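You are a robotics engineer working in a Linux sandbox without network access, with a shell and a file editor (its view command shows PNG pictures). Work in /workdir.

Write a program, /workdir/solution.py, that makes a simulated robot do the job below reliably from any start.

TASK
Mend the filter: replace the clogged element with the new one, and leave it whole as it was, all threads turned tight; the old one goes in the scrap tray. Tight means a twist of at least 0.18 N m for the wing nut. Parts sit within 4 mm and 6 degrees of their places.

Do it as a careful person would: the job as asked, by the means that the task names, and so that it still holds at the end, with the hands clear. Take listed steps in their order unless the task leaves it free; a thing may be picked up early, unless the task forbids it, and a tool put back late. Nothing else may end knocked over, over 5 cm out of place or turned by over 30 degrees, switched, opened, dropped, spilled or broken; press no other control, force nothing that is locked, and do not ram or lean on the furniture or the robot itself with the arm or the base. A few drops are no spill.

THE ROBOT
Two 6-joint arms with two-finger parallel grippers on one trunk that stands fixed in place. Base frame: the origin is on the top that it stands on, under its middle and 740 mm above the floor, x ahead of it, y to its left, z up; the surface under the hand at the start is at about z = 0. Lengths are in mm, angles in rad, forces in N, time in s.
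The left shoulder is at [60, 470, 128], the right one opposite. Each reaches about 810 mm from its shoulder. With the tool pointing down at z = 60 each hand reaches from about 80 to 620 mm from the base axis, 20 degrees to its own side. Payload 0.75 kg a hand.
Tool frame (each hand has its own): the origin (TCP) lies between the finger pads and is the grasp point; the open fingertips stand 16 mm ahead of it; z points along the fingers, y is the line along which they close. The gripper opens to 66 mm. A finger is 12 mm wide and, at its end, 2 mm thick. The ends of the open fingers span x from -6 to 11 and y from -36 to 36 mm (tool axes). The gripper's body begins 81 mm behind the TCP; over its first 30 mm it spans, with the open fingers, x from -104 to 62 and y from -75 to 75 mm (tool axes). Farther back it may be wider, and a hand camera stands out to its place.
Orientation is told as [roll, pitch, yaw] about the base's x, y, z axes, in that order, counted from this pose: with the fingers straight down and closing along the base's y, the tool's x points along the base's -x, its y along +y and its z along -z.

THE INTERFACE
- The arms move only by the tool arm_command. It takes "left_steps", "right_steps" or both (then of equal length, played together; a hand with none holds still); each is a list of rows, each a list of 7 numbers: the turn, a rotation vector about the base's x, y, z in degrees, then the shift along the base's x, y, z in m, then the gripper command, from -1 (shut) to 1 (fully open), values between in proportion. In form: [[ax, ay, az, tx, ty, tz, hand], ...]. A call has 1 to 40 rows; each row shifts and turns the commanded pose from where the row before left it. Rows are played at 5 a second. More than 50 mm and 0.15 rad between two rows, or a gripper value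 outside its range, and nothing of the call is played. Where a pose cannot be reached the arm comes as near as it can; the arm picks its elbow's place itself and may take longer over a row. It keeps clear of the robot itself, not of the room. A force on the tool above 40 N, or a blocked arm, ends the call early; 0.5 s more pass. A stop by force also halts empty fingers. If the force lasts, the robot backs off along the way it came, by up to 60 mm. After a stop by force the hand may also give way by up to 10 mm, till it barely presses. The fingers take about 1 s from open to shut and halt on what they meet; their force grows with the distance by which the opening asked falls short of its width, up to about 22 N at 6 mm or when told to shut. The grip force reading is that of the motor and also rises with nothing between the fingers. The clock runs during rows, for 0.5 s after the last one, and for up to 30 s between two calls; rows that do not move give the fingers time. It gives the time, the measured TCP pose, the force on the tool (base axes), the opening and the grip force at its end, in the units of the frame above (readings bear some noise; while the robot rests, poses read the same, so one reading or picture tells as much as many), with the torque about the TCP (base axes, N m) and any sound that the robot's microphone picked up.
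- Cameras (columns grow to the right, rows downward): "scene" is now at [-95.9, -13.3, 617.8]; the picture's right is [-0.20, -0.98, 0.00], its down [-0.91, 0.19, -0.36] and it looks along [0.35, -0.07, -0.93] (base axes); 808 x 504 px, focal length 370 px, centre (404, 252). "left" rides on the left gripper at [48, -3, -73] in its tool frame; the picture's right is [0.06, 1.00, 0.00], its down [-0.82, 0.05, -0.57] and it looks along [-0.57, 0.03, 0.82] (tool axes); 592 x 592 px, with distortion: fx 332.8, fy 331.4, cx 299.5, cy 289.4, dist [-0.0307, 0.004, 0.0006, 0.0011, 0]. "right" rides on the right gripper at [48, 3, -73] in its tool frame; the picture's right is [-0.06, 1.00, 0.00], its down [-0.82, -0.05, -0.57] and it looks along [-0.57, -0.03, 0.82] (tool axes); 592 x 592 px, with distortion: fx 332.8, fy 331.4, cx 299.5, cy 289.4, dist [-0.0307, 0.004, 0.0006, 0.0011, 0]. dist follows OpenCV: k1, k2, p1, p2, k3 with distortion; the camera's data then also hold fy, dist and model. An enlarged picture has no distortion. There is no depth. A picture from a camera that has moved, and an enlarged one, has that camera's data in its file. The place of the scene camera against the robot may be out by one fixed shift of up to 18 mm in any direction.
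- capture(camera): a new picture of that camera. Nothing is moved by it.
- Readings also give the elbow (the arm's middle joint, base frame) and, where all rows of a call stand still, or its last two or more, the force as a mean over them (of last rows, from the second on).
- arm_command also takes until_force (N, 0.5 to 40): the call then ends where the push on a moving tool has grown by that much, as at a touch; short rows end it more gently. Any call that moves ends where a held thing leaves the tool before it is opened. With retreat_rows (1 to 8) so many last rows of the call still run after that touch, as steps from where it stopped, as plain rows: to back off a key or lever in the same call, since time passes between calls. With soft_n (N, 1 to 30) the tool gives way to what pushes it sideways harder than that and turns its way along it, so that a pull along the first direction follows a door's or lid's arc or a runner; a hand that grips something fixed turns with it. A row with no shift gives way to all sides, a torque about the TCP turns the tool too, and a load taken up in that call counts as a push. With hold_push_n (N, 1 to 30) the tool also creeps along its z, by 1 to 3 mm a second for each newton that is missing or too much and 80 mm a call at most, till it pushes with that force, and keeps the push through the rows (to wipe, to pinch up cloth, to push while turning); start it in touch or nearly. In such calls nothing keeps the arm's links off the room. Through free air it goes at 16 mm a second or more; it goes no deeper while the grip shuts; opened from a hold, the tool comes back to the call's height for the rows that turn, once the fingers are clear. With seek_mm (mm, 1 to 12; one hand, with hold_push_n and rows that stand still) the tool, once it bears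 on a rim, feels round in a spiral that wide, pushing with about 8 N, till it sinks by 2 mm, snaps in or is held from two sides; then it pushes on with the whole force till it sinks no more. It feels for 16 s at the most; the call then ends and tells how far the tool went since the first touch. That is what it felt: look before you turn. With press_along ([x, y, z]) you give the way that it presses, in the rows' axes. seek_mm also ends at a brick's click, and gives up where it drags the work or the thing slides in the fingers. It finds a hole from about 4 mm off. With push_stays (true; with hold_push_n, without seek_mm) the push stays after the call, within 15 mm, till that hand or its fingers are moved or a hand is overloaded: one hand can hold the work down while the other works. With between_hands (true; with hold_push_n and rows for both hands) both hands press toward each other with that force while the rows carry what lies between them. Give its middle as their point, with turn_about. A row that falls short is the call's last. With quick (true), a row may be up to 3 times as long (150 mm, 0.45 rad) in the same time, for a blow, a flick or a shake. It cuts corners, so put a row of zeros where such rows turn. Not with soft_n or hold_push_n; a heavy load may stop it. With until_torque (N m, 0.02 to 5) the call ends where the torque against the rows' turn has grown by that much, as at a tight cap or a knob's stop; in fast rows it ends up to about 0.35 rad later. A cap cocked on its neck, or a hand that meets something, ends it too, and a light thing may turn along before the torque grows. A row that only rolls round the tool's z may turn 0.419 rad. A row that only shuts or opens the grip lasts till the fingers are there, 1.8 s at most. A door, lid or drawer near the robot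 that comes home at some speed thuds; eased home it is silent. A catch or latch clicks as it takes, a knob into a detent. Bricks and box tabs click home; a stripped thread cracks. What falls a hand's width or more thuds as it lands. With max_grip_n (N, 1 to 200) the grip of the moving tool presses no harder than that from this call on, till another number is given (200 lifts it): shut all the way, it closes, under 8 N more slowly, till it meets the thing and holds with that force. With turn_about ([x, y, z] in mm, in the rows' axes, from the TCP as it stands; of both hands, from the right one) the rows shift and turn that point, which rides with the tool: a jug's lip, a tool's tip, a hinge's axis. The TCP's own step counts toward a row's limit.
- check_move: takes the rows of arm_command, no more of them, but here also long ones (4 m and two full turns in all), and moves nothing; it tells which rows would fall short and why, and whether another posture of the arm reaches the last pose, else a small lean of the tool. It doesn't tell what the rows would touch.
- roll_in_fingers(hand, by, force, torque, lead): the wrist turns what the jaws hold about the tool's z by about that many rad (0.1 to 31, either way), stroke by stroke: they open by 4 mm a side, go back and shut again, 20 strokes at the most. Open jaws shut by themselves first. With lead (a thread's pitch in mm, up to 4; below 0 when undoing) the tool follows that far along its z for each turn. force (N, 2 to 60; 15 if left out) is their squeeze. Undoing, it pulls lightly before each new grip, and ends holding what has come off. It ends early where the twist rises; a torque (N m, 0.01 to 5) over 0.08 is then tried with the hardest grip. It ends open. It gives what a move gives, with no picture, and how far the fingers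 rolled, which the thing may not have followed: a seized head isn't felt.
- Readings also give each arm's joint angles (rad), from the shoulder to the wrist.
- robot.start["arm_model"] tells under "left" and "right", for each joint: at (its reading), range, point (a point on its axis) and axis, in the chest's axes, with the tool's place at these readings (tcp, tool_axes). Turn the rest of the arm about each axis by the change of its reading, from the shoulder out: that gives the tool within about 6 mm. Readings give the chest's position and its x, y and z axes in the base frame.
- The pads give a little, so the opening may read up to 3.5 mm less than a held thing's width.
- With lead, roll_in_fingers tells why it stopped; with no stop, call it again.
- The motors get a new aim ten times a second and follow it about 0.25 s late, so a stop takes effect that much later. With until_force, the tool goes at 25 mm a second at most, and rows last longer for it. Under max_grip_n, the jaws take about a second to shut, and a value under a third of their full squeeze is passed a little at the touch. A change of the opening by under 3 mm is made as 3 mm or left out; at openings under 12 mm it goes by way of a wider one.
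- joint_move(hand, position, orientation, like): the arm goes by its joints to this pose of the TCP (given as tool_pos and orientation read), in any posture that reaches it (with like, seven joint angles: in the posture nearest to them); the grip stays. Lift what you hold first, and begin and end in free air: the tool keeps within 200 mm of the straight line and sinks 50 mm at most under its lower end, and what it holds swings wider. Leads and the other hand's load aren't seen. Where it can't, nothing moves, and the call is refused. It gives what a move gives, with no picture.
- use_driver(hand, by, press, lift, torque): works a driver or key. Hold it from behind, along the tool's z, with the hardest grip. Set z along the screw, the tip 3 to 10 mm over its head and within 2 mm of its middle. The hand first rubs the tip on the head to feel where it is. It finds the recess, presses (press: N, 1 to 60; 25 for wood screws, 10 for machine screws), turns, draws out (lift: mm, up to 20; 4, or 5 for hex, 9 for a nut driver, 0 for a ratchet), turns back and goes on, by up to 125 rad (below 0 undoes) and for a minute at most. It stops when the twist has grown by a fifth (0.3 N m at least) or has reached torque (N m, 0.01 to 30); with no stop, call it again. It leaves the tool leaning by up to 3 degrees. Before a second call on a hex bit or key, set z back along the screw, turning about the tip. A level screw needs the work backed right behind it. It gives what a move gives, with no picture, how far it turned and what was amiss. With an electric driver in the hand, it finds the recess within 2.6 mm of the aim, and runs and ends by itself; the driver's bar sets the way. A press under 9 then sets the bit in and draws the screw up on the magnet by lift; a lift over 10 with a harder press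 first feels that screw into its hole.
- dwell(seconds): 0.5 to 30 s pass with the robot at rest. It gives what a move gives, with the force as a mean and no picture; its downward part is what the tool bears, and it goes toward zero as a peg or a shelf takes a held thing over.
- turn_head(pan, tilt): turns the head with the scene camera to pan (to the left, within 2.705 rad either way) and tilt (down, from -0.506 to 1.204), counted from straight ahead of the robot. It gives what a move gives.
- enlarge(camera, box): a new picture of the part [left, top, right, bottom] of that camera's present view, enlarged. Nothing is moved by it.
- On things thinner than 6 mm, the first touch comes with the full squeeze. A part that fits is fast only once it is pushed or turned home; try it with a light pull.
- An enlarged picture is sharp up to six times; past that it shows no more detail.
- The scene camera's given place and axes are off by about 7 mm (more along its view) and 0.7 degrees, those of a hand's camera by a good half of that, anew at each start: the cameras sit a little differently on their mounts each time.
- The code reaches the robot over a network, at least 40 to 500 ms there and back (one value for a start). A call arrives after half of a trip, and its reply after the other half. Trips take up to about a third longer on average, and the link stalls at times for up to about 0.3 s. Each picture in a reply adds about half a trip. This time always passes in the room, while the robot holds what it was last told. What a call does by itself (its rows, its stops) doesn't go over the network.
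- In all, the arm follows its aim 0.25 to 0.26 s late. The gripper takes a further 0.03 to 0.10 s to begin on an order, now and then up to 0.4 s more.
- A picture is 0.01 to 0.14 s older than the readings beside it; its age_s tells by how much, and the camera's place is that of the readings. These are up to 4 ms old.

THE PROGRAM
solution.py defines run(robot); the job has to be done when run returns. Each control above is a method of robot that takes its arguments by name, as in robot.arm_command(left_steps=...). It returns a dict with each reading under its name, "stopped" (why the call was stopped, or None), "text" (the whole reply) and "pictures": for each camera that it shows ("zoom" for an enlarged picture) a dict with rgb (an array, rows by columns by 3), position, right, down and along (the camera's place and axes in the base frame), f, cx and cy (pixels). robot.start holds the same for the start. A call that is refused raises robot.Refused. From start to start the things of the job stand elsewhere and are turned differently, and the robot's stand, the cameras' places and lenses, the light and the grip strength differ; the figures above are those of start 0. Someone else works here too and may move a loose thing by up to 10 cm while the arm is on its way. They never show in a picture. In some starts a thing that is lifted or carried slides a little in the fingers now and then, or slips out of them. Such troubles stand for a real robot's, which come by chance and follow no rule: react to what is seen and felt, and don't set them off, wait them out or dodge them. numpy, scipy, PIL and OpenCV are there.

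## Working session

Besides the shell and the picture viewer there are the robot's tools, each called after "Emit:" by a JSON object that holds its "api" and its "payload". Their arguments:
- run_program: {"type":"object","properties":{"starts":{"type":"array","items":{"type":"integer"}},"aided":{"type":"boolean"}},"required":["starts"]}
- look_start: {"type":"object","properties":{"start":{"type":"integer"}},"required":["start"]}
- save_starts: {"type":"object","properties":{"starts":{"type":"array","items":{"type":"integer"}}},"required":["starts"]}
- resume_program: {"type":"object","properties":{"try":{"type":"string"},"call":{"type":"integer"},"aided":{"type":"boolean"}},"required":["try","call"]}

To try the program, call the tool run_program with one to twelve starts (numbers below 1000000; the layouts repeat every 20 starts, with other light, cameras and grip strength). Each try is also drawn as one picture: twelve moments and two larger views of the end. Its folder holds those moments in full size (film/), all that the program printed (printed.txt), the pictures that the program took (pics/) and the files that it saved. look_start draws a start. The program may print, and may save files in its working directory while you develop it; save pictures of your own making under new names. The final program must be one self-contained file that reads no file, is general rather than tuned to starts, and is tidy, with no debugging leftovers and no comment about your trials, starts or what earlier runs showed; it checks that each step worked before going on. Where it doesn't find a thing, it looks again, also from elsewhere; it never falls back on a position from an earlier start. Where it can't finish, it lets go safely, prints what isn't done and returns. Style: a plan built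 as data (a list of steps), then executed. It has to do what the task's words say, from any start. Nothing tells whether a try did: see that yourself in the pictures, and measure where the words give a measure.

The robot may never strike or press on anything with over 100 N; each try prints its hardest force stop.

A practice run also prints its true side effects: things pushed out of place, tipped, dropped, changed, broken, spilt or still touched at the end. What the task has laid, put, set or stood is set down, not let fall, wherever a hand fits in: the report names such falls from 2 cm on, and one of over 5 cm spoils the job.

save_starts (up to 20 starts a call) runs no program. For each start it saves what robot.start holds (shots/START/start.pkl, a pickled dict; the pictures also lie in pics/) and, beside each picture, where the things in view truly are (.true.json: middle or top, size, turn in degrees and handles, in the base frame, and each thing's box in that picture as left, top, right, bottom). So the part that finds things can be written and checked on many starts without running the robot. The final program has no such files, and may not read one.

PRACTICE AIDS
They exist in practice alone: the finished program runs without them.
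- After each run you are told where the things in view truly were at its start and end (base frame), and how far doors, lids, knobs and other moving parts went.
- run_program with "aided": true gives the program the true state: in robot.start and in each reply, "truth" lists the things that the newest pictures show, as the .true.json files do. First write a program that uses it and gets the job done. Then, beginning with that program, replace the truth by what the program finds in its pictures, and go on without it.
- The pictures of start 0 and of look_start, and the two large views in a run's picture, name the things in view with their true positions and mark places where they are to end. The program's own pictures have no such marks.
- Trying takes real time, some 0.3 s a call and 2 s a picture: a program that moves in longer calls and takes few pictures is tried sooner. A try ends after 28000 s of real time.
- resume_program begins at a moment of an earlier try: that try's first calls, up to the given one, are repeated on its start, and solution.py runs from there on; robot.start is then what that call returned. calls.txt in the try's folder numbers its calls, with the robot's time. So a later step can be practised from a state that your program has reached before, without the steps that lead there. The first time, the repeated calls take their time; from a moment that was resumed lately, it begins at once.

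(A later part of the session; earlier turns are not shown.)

```bash
cd /workdir && cut -c1-230 runs/015_start7/trace.txt | grep -v "opening\|pin  share" | head -150
```

```text
look over the bench
=== STEP 0 at call 0, t=0
    [2] 2s find_lens  share 0.82 moved [ 0.1 -1.8  4.8] at [ 209.  -434.5  358.8] tilt [1.4 1.2] yaw -180  (0.0s)
    [4] 4s find_lens  share 0.82 moved [ 3.3  1.  -2. ] at [211.8 433.3 352. ] tilt [ 0.3 -1. ] yaw 179  (0.0s)
    [7] 5s search_scene  share 0.73 moved [ 2.7 -4.2  7.3] at [210.2   3.1   7.3] tilt [-0.1 -0. ] yaw 0  (0.3s)
    [9] 5s search_scene  share 0.56 moved [-6.9  5.1  0.4] at [446.9 -77.2   0.4] tilt [ 0.3 -0.7] yaw 13  (0.1s)
    [11] 5s search_scene  share 0.73 moved [ 3.6 -2.1 -4.8] at [210.3 270.6  -4.8] tilt [-0.1 -0.2] yaw 0  (0.1s)
    [13] 5s search_scene  share 0.88 moved [ 0.6  0.2 -4.3] at [  96.7 -252.3   -4.3] tilt [-0.4  0.3] yaw 3  (0.0s)
unscrew the wing nut
=== STEP 1 at call 13, t=5.0
    [14] 12s cross miss [ 0.6  1.  -3.3] l at [210.8   4.1 224.7] yaw -89 J6 -0.30 o 65.9 F [-3.3  9.9 -4.9] M [-0.04, -0.08, 0.09]  off [0. 0. 0.] sag [  1 -13 -15   0   4  -1]
    [15] 12s sight wing nut share 0.61 moved [-0.2 -0.5 -1.2] at [210.1   2.5 142.8] tilt [-0.4  0.1] yaw 1 TRUE[15] [200.0, 0.0] z[144.0, 168.0] yaw-90.0 tilt0 (0.1s)
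    [16] 13s settle miss [ 0.7 -0.2 -2.8] l at [211.    2.9 190. ] yaw -90 J6 -0.29 o 65.9 F [  3.2 -10.    2.2] M [0.04, 0.1, -0.09]  off [ 4.4 -4.4 -3.2] sag [  2 -16 -15   0   4   1]
    [17] 13s sight wing nut share 0.63 moved [ 0.1 -0.8 -0.6] at [210.1   2.3 142.2] tilt [ 1.1 -0. ] yaw -0 TRUE[17] [200.0, 0.0] z[144.0, 168.0] yaw-90.0 tilt0 (0.1s)
    [20] 17s settle miss [-0.3 -0.7 -0.5] l at [210.    2.4 160.2] yaw -90 J6 -0.29 o 65.9 F [-2.4  8.  -2.1] M [-0.01, 0.04, -0.06]  off [ 4.9 -4.5 -2.6] sag [  0 -18 -16   0   2   0]
    [21] 17s sight wing nut share 0.57 moved [-0.1 -0.3  0.7] at [210.    2.7 142.9] tilt [0.7 0.6] yaw 180 TRUE[21] [200.0, 0.0] z[144.0, 168.0] yaw-90.0 tilt0 (0.1s)
    [21] 17s settle miss [-0.5 -0.7 -0.7] l at [209.8   2.4 160.6] yaw -90 J6 -0.29 o 65.9 F [-2.4  8.  -2.1] M [-0.01, 0.04, -0.06]  off [ 4.7 -4.5 -2.2] sag [  0 -18 -16   0   2   0]
    [22] 17s sight wing nut share 0.56 moved [-0.1  0.   0.5] at [210.    3.1 143.4] tilt [0.6 0.2] yaw 180 TRUE[22] [200.0, 0.0] z[144.0, 168.0] yaw-90.0 tilt0 (0.1s)
    [22] 17s settle miss [-0.3 -1.  -1.2] l at [209.9   2.1 160.7] yaw -90 J6 -0.29 o 65.9 F [-2.4  8.  -2.1] M [-0.01, 0.04, -0.06]  off [ 4.8 -4.8 -2.1] sag [  0 -18 -16   0   2   0]
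    [24] 22s half_turn False l at [210.5   2.3 161.2] yaw 90 J6 2.85 o 16.6 F [-1.4  4.3 -1.4] M [0.05, -0.08, -0.12]  off [ 4.8 -4.8 -2.1] sag [  0 -18 -16   0   2   0]
    [27] 27s sight wing nut share 0.58 moved [-0.1 -0.2  0.3] at [210.    2.8 143.7] tilt [0.6 0.7] yaw -0 TRUE[27] [200.0, 0.0] z[145.0, 168.0] yaw90.0 tilt0 (0.1s)
    [28] 28s settle miss [ 0.2 -1.1  0.8] l at [210.5   2.  163. ] yaw -91 J6 -0.30 o 65.9 F [ 2.  -8.8  0.7] M [0.02, -0.06, 0.06]  off [ 4.7 -4.5 -2.2] sag [  0 -19 -13   2   2   0]
    [30] 32s half_turn False l at [210.3   1.9 163.8] yaw 89 J6 2.84 o 16.6 F [-0.3  2.2  0.1] M [0.0, -0.11, -0.12]  off [ 4.7 -4.5 -2.2] sag [  0 -19 -13   2   2   0]
    [33] 36s sight wing nut share 0.59 moved [-0.  -0.6  0.1] at [210.1   2.4 143.8] tilt [0.7 0.6] yaw -1 TRUE[33] [200.0, 0.0] z[145.0, 169.0] yaw-91.0 tilt0 (0.1s)
    [34] 38s settle miss [ 0.1 -0.3  0.3] l at [210.4   2.8 162.6] yaw -91 J6 -0.31 o 65.9 F [ 2.9 -9.3  0.7] M [-0.05, 0.02, 0.1]  off [ 4.8 -4.3 -2.2] sag [  0 -21 -10   2  -1   1]
    [36] 42s half_turn False l at [210.4   2.  162.4] yaw 89 J6 2.83 o 16.6 F [0.9 0.1 0.3] M [-0.02, -0.05, -0.1]  off [ 4.8 -4.3 -2.2] sag [  0 -21 -10   2  -1   1]
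    [39] 46s sight wing nut share 0.62 moved [-0.  -0.7  0.5] at [210.1   2.2 144.3] tilt [0.7 0.8] yaw 179 TRUE[39] [200.0, 0.0] z[146.0, 169.0] yaw89.0 tilt0 (0.1s)
    [39] 46s settle miss [-0.1 -0.3 -0.3] l at [210.1   2.8 162.5] yaw -91 J6 -0.30 o 65.9 F [-1.   2.3 -1.5] M [-0.06, 0.03, 0.1]  off [ 4.7 -4.6 -2.3] sag [  0 -21 -10   2  -1   1]
    [41] 51s half_turn False l at [210.3   2.6 163. ] yaw 89 J6 2.83 o 16.6 F [-2.   4.8 -3.3] M [0.02, -0.1, -0.11]  off [ 4.7 -4.6 -2.3] sag [  0 -21 -10   2  -1   1]
    [44] 56s sight wing nut share 0.58 moved [ 0.  -0.8  0.5] at [210.1   2.2 144.7] tilt [0.5 0.4] yaw 178 TRUE[44] [200.0, 0.0] z[147.0, 170.0] yaw-91.0 tilt0 (0.1s)
    [44] 56s settle miss [ 0.5 -0.5 -0.7] l at [210.7   2.6 162.6] yaw -91 J6 -0.31 o 65.9 F [-0.4  0.6 -0.9] M [-0.09, 0.01, 0.04]  off [ 4.8 -4.4 -2. ] sag [  0 -21 -10   2  -1   1]
    [46] 61s half_turn False l at [210.4   2.4 163.1] yaw 89 J6 2.83 o 16.6 F [ 1.  -1.2  0. ] M [0.09, 0.0, -0.1]  off [ 4.8 -4.4 -2. ] sag [  0 -21 -10   2  -1   1]
    [49] 65s sight wing nut share 0.63 moved [-0.  -0.8  0.6] at [210.1   2.2 145.4] tilt [0.6 0.5] yaw 178 TRUE[49] [200.0, 0.0] z[147.0, 171.0] yaw89.0 tilt0 (0.1s)
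    [49] 65s settle miss [-0.1 -0.4 -1. ] l at [210.1   2.7 162.9] yaw -91 J6 -0.31 o 65.7 F [-1.2  1.7 -1.2] M [-0.03, 0.01, 0.07]  off [ 4.8 -4.4 -2.3] sag [  0 -21 -10   2  -1   1]
    [51] 69s half_turn False l at [210.6   3.3 163.2] yaw 89 J6 2.83 o 16.6 F [ 0.7 -1.5  4.2] M [0.27, -0.03, -0.12]  off [ 4.8 -4.4 -2.3] sag [  0 -21 -10   2  -1   1]
    [54] 73s sight wing nut share 0.63 moved [-0.  -0.5  1. ] at [210.1   2.4 146.3] tilt [0.5 0.7] yaw 178 TRUE[54] [200.0, 0.0] z[148.0, 171.0] yaw-91.0 tilt0 (0.1s)
    [57] 77s settle miss [-0.3  0.2 -0.5] l at [209.9   3.3 164.3] yaw -92 J6 -0.33 o 65.9 F [ 0.9 -2.5 -1.9] M [-0.05, 0.02, -0.1]  off [ 4.7 -4.5 -1.9] sag [  0 -21 -11  -1   2   2]
    [59] 82s half_turn False l at [210.2   1.8 166.1] yaw 88 J6 2.82 o 16.6 F [-1.5  5.9 -2. ] M [-0.17, -0.06, -0.14]  off [ 4.7 -4.5 -1.9] sag [  0 -21 -11  -1   2   2]
    [62] 86s sight wing nut share 0.60 moved [-0.  -0.6  0.5] at [210.1   2.4 146.9] tilt [0.6 0.6] yaw -2 TRUE[62] [200.0, 0.0] z[148.0, 172.0] yaw88.0 tilt0 (0.1s)
    [63] 88s settle miss [-0.1 -0.3 -0.3] l at [210.1   2.8 165.1] yaw -92 J6 -0.34 o 65.9 F [-3.2  6.8 -2.7] M [-0.01, -0.1, 0.09]  off [ 4.7 -4.2 -1.7] sag [  0 -21 -11  -1   2   3]
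    [65] 92s half_turn False l at [210.4   1.9 165.6] yaw 88 J6 2.81 o 16.6 F [-2.2  7.4 -3.3] M [-0.17, -0.1, -0.1]  off [ 4.7 -4.2 -1.7] sag [  0 -21 -11  -1   2   3]
    [68] 97s sight wing nut share 0.58 moved [ 0.  -1.   0.2] at [210.1   2.1 147. ] tilt [ 0.6 -0. ] yaw -3 TRUE[68] [200.0, 0.0] z[149.0, 173.0] yaw-92.0 tilt0 (0.1s)
    [68] 97s settle miss [-0.6 -0.8 -0.5] l at [209.6   2.3 165. ] yaw -92 J6 -0.34 o 65.9 F [ 0.3 -0.9 -1.1] M [-0.08, -0.01, 0.07]  off [ 4.8 -4.6 -2.2] sag [  0 -21 -11  -1   2   3]
    [70] 102s half_turn False l at [210.4   2.1 165.6] yaw 87 J6 2.80 o 16.6 F [-0.8  1.8  0.5] M [0.0, -0.07, -0.07]  off [ 4.8 -4.6 -2.2] sag [  0 -21 -11  -1   2   3]
    [73] 106s sight wing nut share 0.59 moved [ 0.1 -1.1  0.6] at [210.1   2.  147.6] tilt [ 0.9 -0. ] yaw -3 TRUE[73] [200.0, 0.0] z[150.0, 173.0] yaw88.0 tilt0 (0.1s)
    [73] 106s settle miss [ 0.3 -0.1  0.8] l at [210.5   3.  166.9] yaw -92 J6 -0.34 o 65.7 F [-1.6  5.5 -3.1] M [-0.09, 0.01, 0.1]  off [ 4.8 -4.3 -2.2] sag [  0 -21 -11  -1   2   3]
    [75] 111s half_turn False l at [210.3   2.7 167.4] yaw 87 J6 2.80 o 16.6 F [-1.5  4.6 -3.3] M [0.09, -0.07, -0.11]  off [ 4.8 -4.3 -2.2] sag [  0 -21 -11  -1   2   3]
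    [78] 115s sight wing nut share 0.59 moved [ 0.1 -1.1  0.6] at [210.1   2.  148.3] tilt [0.7 0.1] yaw 177 TRUE[78] [200.0, 0.0] z[150.0, 174.0] yaw-93.0 tilt0 (0.1s)
    [78] 115s settle miss [ 0.3 -0.5  0.8] l at [210.5   2.6 167.6] yaw -92 J6 -0.34 o 65.9 F [ 0.3 -1.8 -0.3] M [0.05, 0.02, 0.08]  off [ 4.8 -4.4 -2. ] sag [  0 -21 -11  -1   2   3]
    [80] 120s half_turn False l at [210.5   2.8 168.4] yaw 87 J6 2.79 o 16.6 F [0.1 2.4 0. ] M [0.1, -0.04, -0.12]  off [ 4.8 -4.4 -2. ] sag [  0 -21 -11  -1   2   3]
    [83] 124s sight wing nut share 0.60 moved [ 0.1 -1.2  0.5] at [210.1   1.9 148.8] tilt [ 0.7 -0. ] yaw -4 TRUE[83] [200.0, 0.0] z[151.0, 174.0] yaw87.0 tilt0 (0.1s)
    [83] 124s settle miss [ 0.3 -1.   1.2] l at [210.5   2.  168.5] yaw -93 J6 -0.34 o 65.9 F [ 0.5 -3.1  0. ] M [0.01, -0.06, 0.11]  off [ 4.7 -4.7 -2.2] sag [  0 -21 -11  -1   2   3]
    [85] 129s half_turn False l at [210.3   2.3 169.1] yaw 87 J6 2.80 o 16.6 F [-0.1  1.7  0.9] M [0.09, -0.04, -0.1]  off [ 4.7 -4.7 -2.2] sag [  0 -21 -11  -1   2   3]
    [88] 133s sight wing nut share 0.62 moved [ 0.1 -1.1  0.7] at [210.2   1.9 149.5] tilt [0.5 0.2] yaw 176 TRUE[88] [200.0, 0.0] z[152.0, 175.0] yaw-93.0 tilt0 (0.1s)
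    [89] 134s settle miss [ 0.3 -1.   0.3] l at [210.5   2.1 168.3] yaw -93 J6 -0.35 o 65.9 F [ 1.9 -7.5  0.3] M [-0.06, -0.06, 0.09]  off [ 4.8 -4.4 -2.3] sag [  0 -23  -7   1   0   1]
    [91] 139s half_turn False l at [210.1   2.6 169.3] yaw 86 J6 2.78 o 16.6 F [ 1.  -1.7 -0.5] M [-0.02, -0.04, -0.08]  off [ 4.8 -4.4 -2.3] sag [  0 -23  -7   1   0   1]
    [94] 143s sight wing nut share 0.61 moved [-0.1 -1.  -0.2] at [210.    2.  149.3] tilt [0.7 0.1] yaw -4 TRUE[94] [200.0, 0.0] z[152.0, 175.0] yaw87.0 tilt0 (0.1s)
    [95] 144s settle miss [-0.   0.3  0.6] l at [210.2   3.4 168.5] yaw -94 J6 -0.36 o 65.9 F [  2.3 -10.3   2. ] M [0.08, -0.04, 0.07]  off [ 4.7 -4.4 -1.9] sag [  0 -23  -6   1  -2   0]
    [97] 148s half_turn False l at [210.    2.1 169.2] yaw 86 J6 2.78 o 16.6 F [ 1.7 -4.8 -0.4] M [-0.02, -0.01, -0.03]  off [ 4.7 -4.4 -1.9] sag [  0 -23  -6   1  -2   0]
    route wing nut [210.2   3.1 149.3] [210.2   3.1 149.3] ('right', 0)
    [100] 158s cross miss [-5.4  2.7  4.1] l at [209.2 430.7 352.2] yaw 0 J6 0.26 o 65.9 F [-0.4 -0.5 -4.3] M [-0.02, -0.03, -0.02]  off [ 4.7 -4.4 -1.9] sag [  4 -18  -7   1   1   3]
    [101] 162s cross miss [ 1.   0.5 -5.8] r at [211.2   3.6 222.2] yaw 87 J6 -0.24 o 65.9 F [-1.8 -5.9 -2.2] M [-0.05, 0.07, -0.03]  off [ 4.7 -4.4 -1.9] sag [  0 -19 -15   0   4   2]
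    [102] 162s sight wing nut share 0.80 moved [-0.5  0.5  1. ] at [209.9   3.7 150.4] tilt [-0.9 -0.5] yaw -3 TRUE[102] [200.0, 0.0] z[152.0, 175.0] yaw-93.0 tilt0 (0.1s)
    [103] 164s settle miss [ 0.1 -0.5  0.6] r at [210.4   2.6 201. ] yaw 87 J6 -0.25 o 65.9 F [ 3.3 10.4  3. ] M [-0.04, 0.03, -0.08]  off [13.6 -1.5 -3.5] sag [  1 -19 -13   0   1   3]
    [104] 164s sight wing nut share 0.74 moved [-0.3  0.3  0.8] at [209.8   3.3 151.2] tilt [0.8 0.2] yaw -2 TRUE[104] [200.0, 0.0] z[152.0, 175.0] yaw-93.0 tilt0 (0.1s)
    [105] 166s settle miss [0.5 0.8 1. ] r at [210.7   3.9 170.7] yaw 87 J6 -0.25 o 65.9 F [ 2.6 10.5  1.9] M [-0.06, 0.07, -0.08]  off [14.3 -1.6 -3. ] sag [  0 -22  -8   1  -3   0]
    [106] 166s sight wing nut share 0.57 moved [-0.2  0.5 -0.6] at [209.9   3.7 150.6] tilt [ 0.6 -0.7] yaw -2 TRUE[106] [200.0, 0.0] z[152.0, 175.0] yaw-93.0 tilt0 (0.1s)
    [107] 167s settle miss [0.4 0.4 0.9] r at [210.6   3.5 170.1] yaw 88 J6 -0.26 o 65.9 F [ 2.7 10.   2.4] M [-0.06, -0.02, -0.08]  off [14.5 -1.8 -2.4] sag [  0 -24  -3   3  -8   0]
    [110] 170s check_grip wing nut share 0.54 moved [ 0.2  1.8 -1. ] at [208.8   4.1 167.6] tilt [2.7 4.8] yaw -3 TRUE[110] [199.0, 0.0] z[169.0, 193.0] yaw-93.0 tilt0 (0.0s)
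    route wing nut [ 120. -120.    0.] [210.2   3.1 144. ] ('left', 7)
    [111] 174s cross miss [ 0.1 -0.5  0.4] r at [ 120.1 -120.5   98.9] yaw 60 J6 0.38 o 16.6 F [1.4 0.  2.2] M [-0.07, 0.02, 0.08] load [ 120.2 -120.1   79.5] [ 0.3 -0.5] off [14.5 -1.8 -2.4] sag [  1 -21  -7   2  -3   0]
    [112] 174s check_grip wing nut share 0.59 moved [ 0.2  0.4 -0.1] at [ 120.5 -119.5   79.4] tilt [ 0.1 -1.5] yaw -31 TRUE[112] [111.0, -124.0] z[80.0, 104.0] yaw-121.0 tilt1 (0.0s)
    [113] 176s settle miss [ 0.  -0.2  1.4] r at [ 119.6 -120.7   34.9] yaw 60 J6 0.39 o 16.6 F [0.7 1.1 2.1] M [-0.05, 0.07, 0.07] load [ 120.  -120.1   15.4] [-0.1 -0.3] off [14.5 -1.8 -2.4] sag [  1 -18  -9   2  -1  -1]
    [114] STOP stopped in row 10 (right hand): the force on the tool changed by as much as was asked; the commanded pose now lies on the row's line, as far along as the tool got | [] [103.0, -120.4, 20.7] [0.1, -2.4, -0.7] [0.05, 
    [115] STOP stopped in row 3 (right hand): the force on the tool changed by as much as was asked; the commanded pose now lies on the row's line, as far along as the tool got | [] [102.8, -120.2, 20.7] [0.1, -0.2, -0.6] [0.03, -
    [115] 179s lower True r at [ 117.3 -122.    18.3] yaw 60 J6 0.40 o 16.6 F [ 0.1 -0.2 -0.6] M [0.03, -0.05, -0.05] load [ 117.7 -121.6   -1.2] [0.1 0.2] off [14.5 -1.8 -2.4] sag [  1 -18  -9   2  -1  -1]
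    [119] 184s sight wing nut share 0.76 moved [-0.5 -0.9  0.5] at [ 117.1 -122.5    0.5] tilt [ 0.1 -0.1] yaw 149 TRUE[119] [108.0, -126.0] z[0.0, 24.0] yaw-122.0 tilt0 (0.1s)
take the cover off
=== STEP 2 at call 119, t=183.6
    route cover [210.2   3.1  76. ] [210.2   3.1  76. ] ('right', 0)
    [120] 187s cross miss [-0.3  2.4 -1.7] r at [209.9   5.5 211.3] yaw 75 J6 -0.04 o 65.9 F [-3.1 -9.4 -4.5] M [0.03, -0.05, -0.08]  off [14.5 -1.8 -3. ] sag [  1 -22  -4   2  -2  -1]
    [121] 187s sight cover share 0.64 moved [-0.3  0.3  0.5] at [210.1   3.1  76.5] tilt [-0.3  0.4] yaw 0 TRUE[121] [200.0, 0.0] z[76.0, 144.0] yaw-90.0 tilt0 (0.0s)
    [122] 189s settle miss [-1.6 -0.7  1. ] r at [208.6   2.4 171.5] yaw 75 J6 -0.04 o 65.9 F [2.8 8.4 1.4] M [0.01, 0.0, 0.07]  off [14.  -1.4 -3.3] sag [  0 -21  -5   2  -4  -2]
    [123] 189s sight cover share 0.59 moved [-0.1  0.7 -0.2] at [210.4   3.5  76.3] tilt [-0.4  0.5] yaw -0 TRUE[123] [200.0, 0.0] z[76.0, 144.0] yaw-90.0 tilt0 (0.0s)
    [124] 191s settle miss [-0.2 -0.9 -0.1] r at [210.    2.2 146.3] yaw 75 J6 -0.05 o 65.9 F [2.6 8.7 0.3] M [-0.05, -0.03, -0.13]  off [14.4 -0.6 -2.7] sag [  0 -21  -9   2  -1   1]
    [125] 191s sight cover share 0.55 moved [-0.2  0.6  0.2] at [210.2   3.6  76.5] tilt [-0.2  0.1] yaw 2 TRUE[125] [200.0, 0.0] z[76.0, 144.0] yaw-90.0 tilt0 (0.0s)
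    [127] 193s settle miss [ 0.3 -0.9  0.1] r at [210.5   2.2 146.6] yaw 75 J6 -0.04 o 65.9 F [-1.3 -7.5 -1.6] M [-0.06, 0.06, 0.1]  off [14.5 -1.  -2.3] sag [  1 -17 -15  -1   2   2]
    [130] 199s check_grip cover share 0.71 moved [ 0.2  1.3 -0.4] at [209.3   3.  165.9] tilt [-0.1  1.2] yaw 1 TRUE[130] [199.0, 0.0] z[166.0, 235.0] yaw-90.0 tilt1 (0.0s)
    route cover [ 240. -160.    0.] [210.2   3.1  76. ] ('right', 0)
    [131] 202s cross miss [0.8 1.7 0.4] r at [ 240.8 -158.3  150.4] yaw 60 J6 0.02 o 33.4 F [-0.3  0.9  1. ] M [-0.05, 0.05, 0.03] load [ 241.2 -157.6   79.4] [0.1 0.8] off [14.5 -1.  -2.3] sag [  1 -20 -11  -1   0   0]
    [132] 202s check_grip cover share 0.72 moved [0.  0.1 0.1] at [ 241.3 -157.5   79.5] tilt [-0.   0.5] yaw -14 TRUE[132] [230.0, -161.0] z[79.0, 148.0] yaw-105.0 tilt0 (0.0s)
    [133] 204s settle miss [ 0.  -0.5 -0.1] r at [ 239.5 -162.    84.8] yaw 60 J6 0.02 o 33.4 F [-0.5  0.3  0.2] M [-0.03, 0.09, -0.07] load [ 240.2 -160.6   13.9] [-0.1  0.1] off [14.5 -1.  -2.3] sag [  1 -19 -11   1   0   0]
    [134] STOP stopped in row 9 (right hand): the force on the tool changed by as much as was asked; the commanded pose now lies on the row's line, as far along as the tool got | [] [225.9, -159.5, 73.0] [1.5, 2.8, 1.2] [-0.11, -0
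    [135] STOP stopped in row 3 (right hand): the force on the tool changed by as much as was asked; the commanded pose now lies on the row's line, as far along as the tool got | [] [225.4, -159.9, 72.9] [-1.5, -0.9, 0.6] [-0.04, 
    [135] 208s lower True r at [ 239.9 -160.9   70.6] yaw 60 J6 0.02 o 33.4 F [-1.5 -0.9  0.6] M [-0.04, -0.06, -0.05] load [ 240.6 -159.4   -0.3] [-0.2  0. ] off [14.5 -1.  -2.3] sag [  1 -19 -11   1   0   0]
    [139] 212s sight cover share 0.76 moved [-0.3 -0.8  1.1] at [ 240.3 -160.5    1.1] tilt [0.1 0.4] yaw 1 TRUE[139] [229.0, -163.0] z[0.0, 68.0] yaw-105.0 tilt0 (0.0s)
take the spring off
=== STEP 3 at call 139, t=212.0
    route spring [210.2   3.1 106. ] [210.2   3.1 106. ] ('left', 0)
    [140] 216s cross miss [-2.8  2.3 -1. ] r at [ 221.6 -431.1  345.6] yaw 0 J6 0.24 o 65.9 F [-3.5  0.7 -5. ] M [0.02, -0.09, -0.1]  off [14.5 -1.  -3.4] sag [ -4 -14 -16   1   4  -5]
    [141] 221s cross miss [-1.8  2.6 -5.4] l at [208.4   5.7 207.6] yaw -75 J6 -0.03 o 65.9 F [-3.3  9.7 -4.2] M [-0.08, 0.07, 0.05]  off [ 4.7 -4.4 -1.9] sag [  2 -13 -12   1   6   0]
    [142] 221s sight spring share 0.92 moved [-0.2  0.3  0.3] at [210.    3.4 106.3] tilt [ 0.3 -0.5] yaw -7 TRUE[142] [200.0, 0.0] z[106.0, 122.0] yaw-90.0 tilt0 (0.0s)
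    [144] 224s settle miss [ 0.2 -0.7 -3.3] l at [210.4   2.4 145. ] yaw -75 J6 -0.03 o 65.9 F [ 1.6 -1.4 -3.5] M [-0.03, -0.01, -0.05]  off [ 4.4 -3.5 -2.7] sag [  2 -19 -15   1   5   2]
    [145] 224s sight spring share 0.85 moved [-0.1  0.1 -0.2] at [210.1   3.1 106.1] tilt [0.3 0.1] yaw 2 TRUE[145] [200.0, 0.0] z[106.0, 122.0] yaw-90.0 tilt0 (0.0s)
    [147] 227s settle miss [0.4 0.7 0.6] l at [210.6   3.8 125.2] yaw -75 J6 -0.03 o 65.9 F [-2.3  8.7 -1.6] M [0.04, 0.0, 0.04]  off [ 4.6 -3.7 -1.7] sag [  2 -18 -17   1   4   0]
    [148] 227s sight spring share 0.76 moved [-0.1 -0.2 -0.6] at [210.1   2.8 105.5] tilt [0.2 0.6] yaw -5 TRUE[148] [200.0, 0.0] z[106.0, 122.0] yaw-90.0 tilt0 (0.0s)
    [148] 227s settle miss [0.8 0.4 1.4] l at [211.    3.5 125.4] yaw -75 J6 -0.03 o 65.9 F [-2.3  8.7 -1.6] M [0.04, 0.0, 0.04]  off [ 5.  -4.  -1.5] sag [  2 -18 -17   1   4   0]
    [151] 232s check_grip spring share 0.61 moved [-0.1 -0.6 -0.2] at [211.1   1.7 168.7] tilt [-1.5  1.3] yaw -5 TRUE[151] [201.0, -1.0] z[170.0, 186.0] yaw-90.0 tilt0 (0.0s)
    route spring [140. 140.   0.] [210.2   3.1 106. ] ('left', 0)
    [152] STOP stopped in row 12 (left hand): the held thing left the tool; the commanded pose is now the measured one | ['heard: thud'] [135.8, 141.9, 102.1] [2.0, -0.6, 3.1] [0.03, 0.05, -0.04]
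    [153] 236s cross miss [ 0.8 -2.   3.1] l at [140.8 138.  101.6] yaw -75 J6 0.06 o 0.0 F [ 0.7  1.6 -2.5] M [0.01, 0.07, -0.03] load [140.7 138.2  81.6] [-1.3  1.1] off [ 5.  -4.  -1.5] sag [  2 -18 -17   1   4   0]
  the spring has slipped out of the fingers
    [157] 243s cross miss [-1.5 -0.5  4.5] l at [213.4 427.9 353. ] yaw -0 J6 0.27 o 65.9 F [-2.5 -1.4 -4.6] M [-0.07, -0.02, 0.06]  off [ 5.  -4.  -1.5] sag [  0 -16 -12   0   0  -2]
    [159] 243s search_scene  share 0.91 moved [-0.1 -0.3 -1.3] at [153.8 132.5  -1.3] tilt [0.1 0.1] yaw -4  (0.0s)
    route spring [153.8 132.5  -0. ] [153.8 132.5  -0. ] ('left', 7)
    [160] 248s cross miss [-1.4 -0.5 -0.2] l at [152.4 132.1  70.8] yaw -75 J6 0.03 o 65.9 F [-0.1 -0.6  2.2] M [0.03, -0.01, -0.01]  off [ 5.  -4.  -1.5] sag [ -2 -17 -11   0  -1  -4]
    [161] 248s sight spring share 0.96 moved [-0.4  2.2 -1.9] at [153.4 134.7  -1.9] tilt [-0.1 -0. ] yaw -1 TRUE[161] [143.0, 131.0] z[0.0, 16.0] yaw-127.0 tilt0 (0.0s)
    [162] 250s settle miss [ 0.8 -0.3  0.5] l at [154.1 134.5  42.5] yaw -75 J6 0.03 o 65.9 F [-0.2 -1.1  1.5] M [0.08, -0.04, 0.01]  off [ 5.  -4.   0.4] sag [  0 -18  -9  -2  -4  -4]
    [163] 250s sight spring share 0.76 moved [-0.1 -0.2 -0.2] at [153.3 134.2  -0.2] tilt [-0.6  2.2] yaw -2 TRUE[163] [143.0, 131.0] z[0.0, 16.0] yaw-127.0 tilt0 (0.0s)
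    [166] 254s settle miss [-0.5  0.2  0. ] l at [152.6 135.1  19.4] yaw -76 J6 0.03 o 65.9 F [-1.1 -0.8  1.9] M [0.0, -0.04, 0.09]  off [ 5.  -4.   0.7] sag [ -1 -18  -8   0  -3   0]
    [167] 254s sight spring share 0.73 moved [-0.1 -0.7 -0.6] at [153.2 133.5  -0.6] tilt [-0.7  4.6] yaw -1 TRUE[167] [143.0, 131.0] z[0.0, 16.0] yaw-127.0 tilt0 (0.0s)
    [167] 254s settle miss [-0.4  0.2  0.6] l at [152.6 135.1  20. ] yaw -76 J6 0.03 o 65.9 F [-1.1 -0.8  1.9] M [0.0, -0.04, 0.09]  off [ 5.  -4.   1.3] sag [ -1 -18  -8   0  -3   0]
    [170] 257s check_grip spring share 0.76 moved [-0.1 -0.7  0. ] at [153.1 131.7  32.4] tilt [-0.7  5.8] yaw -1 TRUE[170] [142.0, 130.0] z[32.0, 49.0] yaw-128.0 tilt1 (0.0s)
    route spring [100. 120.   0.] [210.2   3.1 106. ] ('left', 0)
    [171] 260s cross miss [-1.  -1.5 -0.2] l at [ 99.  118.5  99.2] yaw -60 J6 0.50 o 27.5 F [ 1.3 -1.3  2.3] M [0.07, 0.01, -0.07] load [ 99.8 116.3  79.9] [-1.8  4.9] off [ 5.  -4.   1.3] sag [ -1 -19  -6  -3  -2   4]
    [172] 260s check_grip spring share 0.76 moved [0.1 0.1 0.2] at [ 99.6 116.7  80. ] tilt [0.3 2.4] yaw 15 TRUE[172] [87.0, 114.0] z[80.0, 96.0] yaw-113.0 tilt0 (0.0s)
    [173] 262s settle miss [-0.5  1.7  0.5] l at [ 98.8 122.7  33.7] yaw -60 J6 0.53 o 27.5 F [ 0.1 -0.9  2. ] M [0.06, 0.0, -0.04] load [ 99.5 121.7  14.5] [0.1 0.1] off [ 5.  -4.   1.3] sag [ -1 -16  -9  -4  -1   3]
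    [174] STOP stopped in row 8 (left hand): the force on the tool changed by as much as was asked; the commanded pose now lies on the row's line, as far along as the tool got | [] [93.9, 124.4, 18.8] [0.4, -0.1, 0.7] [-0.09, -0.0
    [175] STOP stopped in row 3 (left hand): the force on the tool changed by as much as was asked; the commanded pose now lies on the row's line, as far along as the tool got | [] [93.8, 123.8, 18.9] [0.4, 1.4, 0.8] [-0.11, -0.02
    [175] 265s lower True l at [ 98.8 119.8  20.2] yaw -60 J6 0.54 o 27.5 F [0.4 1.4 0.8] M [-0.11, -0.02, -0.02] load [ 99.5 118.6   1. ] [0.  0.5] off [ 5.  -4.   1.3] sag [ -1 -16  -9  -4  -1   3]
    [179] 269s sight spring share 0.87 moved [-0.2  0.9  1.5] at [ 99.4 119.5   1.5] tilt [-0.4 -0.2] yaw 2 TRUE[179] [87.0, 116.0] z[0.0, 16.0] yaw-113.0 tilt0 (0.0s)
put the clogged element in the scrap tray
=== STEP 4 at call 179, t=269.4
    route clogged element [210.2   3.1  40. ] [210.3 270.6   4. ] ('left', 0)
    [180] 273s cross miss [ 2.5  2.2 -6.3] l at [212.7   5.3 206.7] yaw -75 J6 -0.03 o 65.5 F [-3.9  8.4 -3.3] M [-0.05, -0.04, 0.07]  off [ 5.  -4.  -0.2] sag [  0 -14 -14   0   4   1]
    [181] 273s sight clogged element share 0.55 moved [-1.2  2.4  2.8] at [208.4   6.8  42.8] tilt [ 1.  -2.3] yaw 1 TRUE[181] [200.0, 0.0] z[40.0, 106.0] yaw-90.0 tilt0 (0.0s)
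    [182] 275s settle miss [ 0.6 -1.2 -2.2] l at [210.8   1.8 132.6] yaw -75 J6 -0.02 o 65.5 F [-0.1 -1.2  2.6] M [0.06, -0.05, -0.07]  off [ 4.4 -3.6 -2.7] sag [  0 -19  -9   1   0  -2]
    [183] 275s sight clogged element share 0.53 moved [-1.   1.6 -1.9] at [208.7   5.5  40.9] tilt [ 0.9 -1.5] yaw 4 TRUE[183] [200.0, 0.0] z[40.0, 106.0] yaw-90.0 tilt0 (0.0s)
    [184] 277s settle miss [-0.6  0.2 -0.3] l at [209.6   3.3 102.5] yaw -75 J6 -0.03 o 65.5 F [ 0.8 -0.4  2.2] M [0.09, -0.03, 0.04]  off [ 4.7 -3.9 -2. ] sag [  0 -19  -8   1  -3  -2]
    [185] 277s sight clogged element share 0.47 moved [-1.   2.3  0.1] at [208.4   6.3  41. ] tilt [ 1.4 -1.5] yaw 1 TRUE[185] [200.0, 0.0] z[40.0, 106.0] yaw-90.0 tilt0 (0.0s)
    [185] 277s settle miss [-0.3 -0.1  0.3] l at [209.9   2.9 103.3] yaw -75 J6 -0.03 o 65.5 F [ 0.8 -0.4  2.2] M [0.09, -0.03, 0.04]  off [ 5.  -4.3 -1.2] sag [  0 -19  -8   1  -3  -2]
    [188] 284s check_grip clogged element share 0.56 moved [ 1.  -3.1 -3.2] at [210.5   0.5 162.7] tilt [-0.5 -0.2] yaw 2 TRUE[188] [199.0, 0.0] z[164.0, 232.0] yaw-95.0 tilt1 (0.0s)
    [189] 287s cross miss [ 0.9  1.5 -1. ] l at [211.2 272.1 141. ] yaw -60 J6 -0.10 o 54.4 F [-0.3 -0.5  1.9] M [0.07, 0.03, 0.05] load [213.3 269.6  76.9] [-0.8  0.1] off [ 5.  -4.3 -1.2] sag [  3 -18 -11   1  -1  -2]
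    [190] 287s check_grip clogged element share 0.69 moved [-0.2  0.4  0.2] at [213.  270.4  77. ] tilt [-0.7 -0.5] yaw 17 TRUE[190] [203.0, 269.0] z[80.0, 146.0] yaw-79.0 tilt1 (0.0s)
    [190] 287s scrap clogged element share 0.93 moved [ 0.9  1.8 -7.1] at [211.  272.5  -7.1] tilt [ 0.4 -0.2] yaw 0 TRUE[190] [203.0, 269.0] z[80.0, 146.0] yaw-79.0 tilt1 (0.0s)
    [191] 288s settle miss [ 0.7 -0.6  2.2] l at [210.6 274.2 126.2] yaw -60 J6 -0.12 o 54.4 F [-1.8 -0.7  1.3] M [0.14, -0.03, 0.07] load [211.9 271.8  62.3] [-0.2  0.1] off [ 5.  -4.3 -1.2] sag [  3 -16  -8   2  -3   2]
    [192] 290s settle miss [0.7 0.1 1.4] l at [210.6 274.9  83.4] yaw -60 J6 -0.13 o 54.4 F [ 0.8 -0.8  1.3] M [0.12, -0.05, -0.06] load [211.9 272.5  19.5] [-0.2  0.1] off [ 5.  -4.3 -1.2] sag [  3 -14  -7   2  -4   2]
    [193] STOP stopped in row 9 (left hand): the force on the tool changed by as much as was asked; the commanded pose now lies on the row's line, as far along as the tool got | [] [205.7, 278.8, 66.6] [-0.1, 0.7, 0.1] [-0.11, -0.
    [194] STOP stopped in row 2 (left hand): the force on the tool changed by as much as was asked; the commanded pose now lies on the row's line, as far along as the tool got | [] [206.5, 278.2, 66.3] [1.0, -1.0, 0.3] [-0.15, -0.
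    [194] 293s lower True l at [211.5 273.9  65.1] yaw -61 J6 -0.13 o 54.4 F [ 1.  -1.   0.3] M [-0.15, -0.12, -0.03] load [213.1 271.1   1.2] [-0.5  0.4] off [ 5.  -4.3 -1.2] sag [  3 -14  -7   2  -4   2]
```

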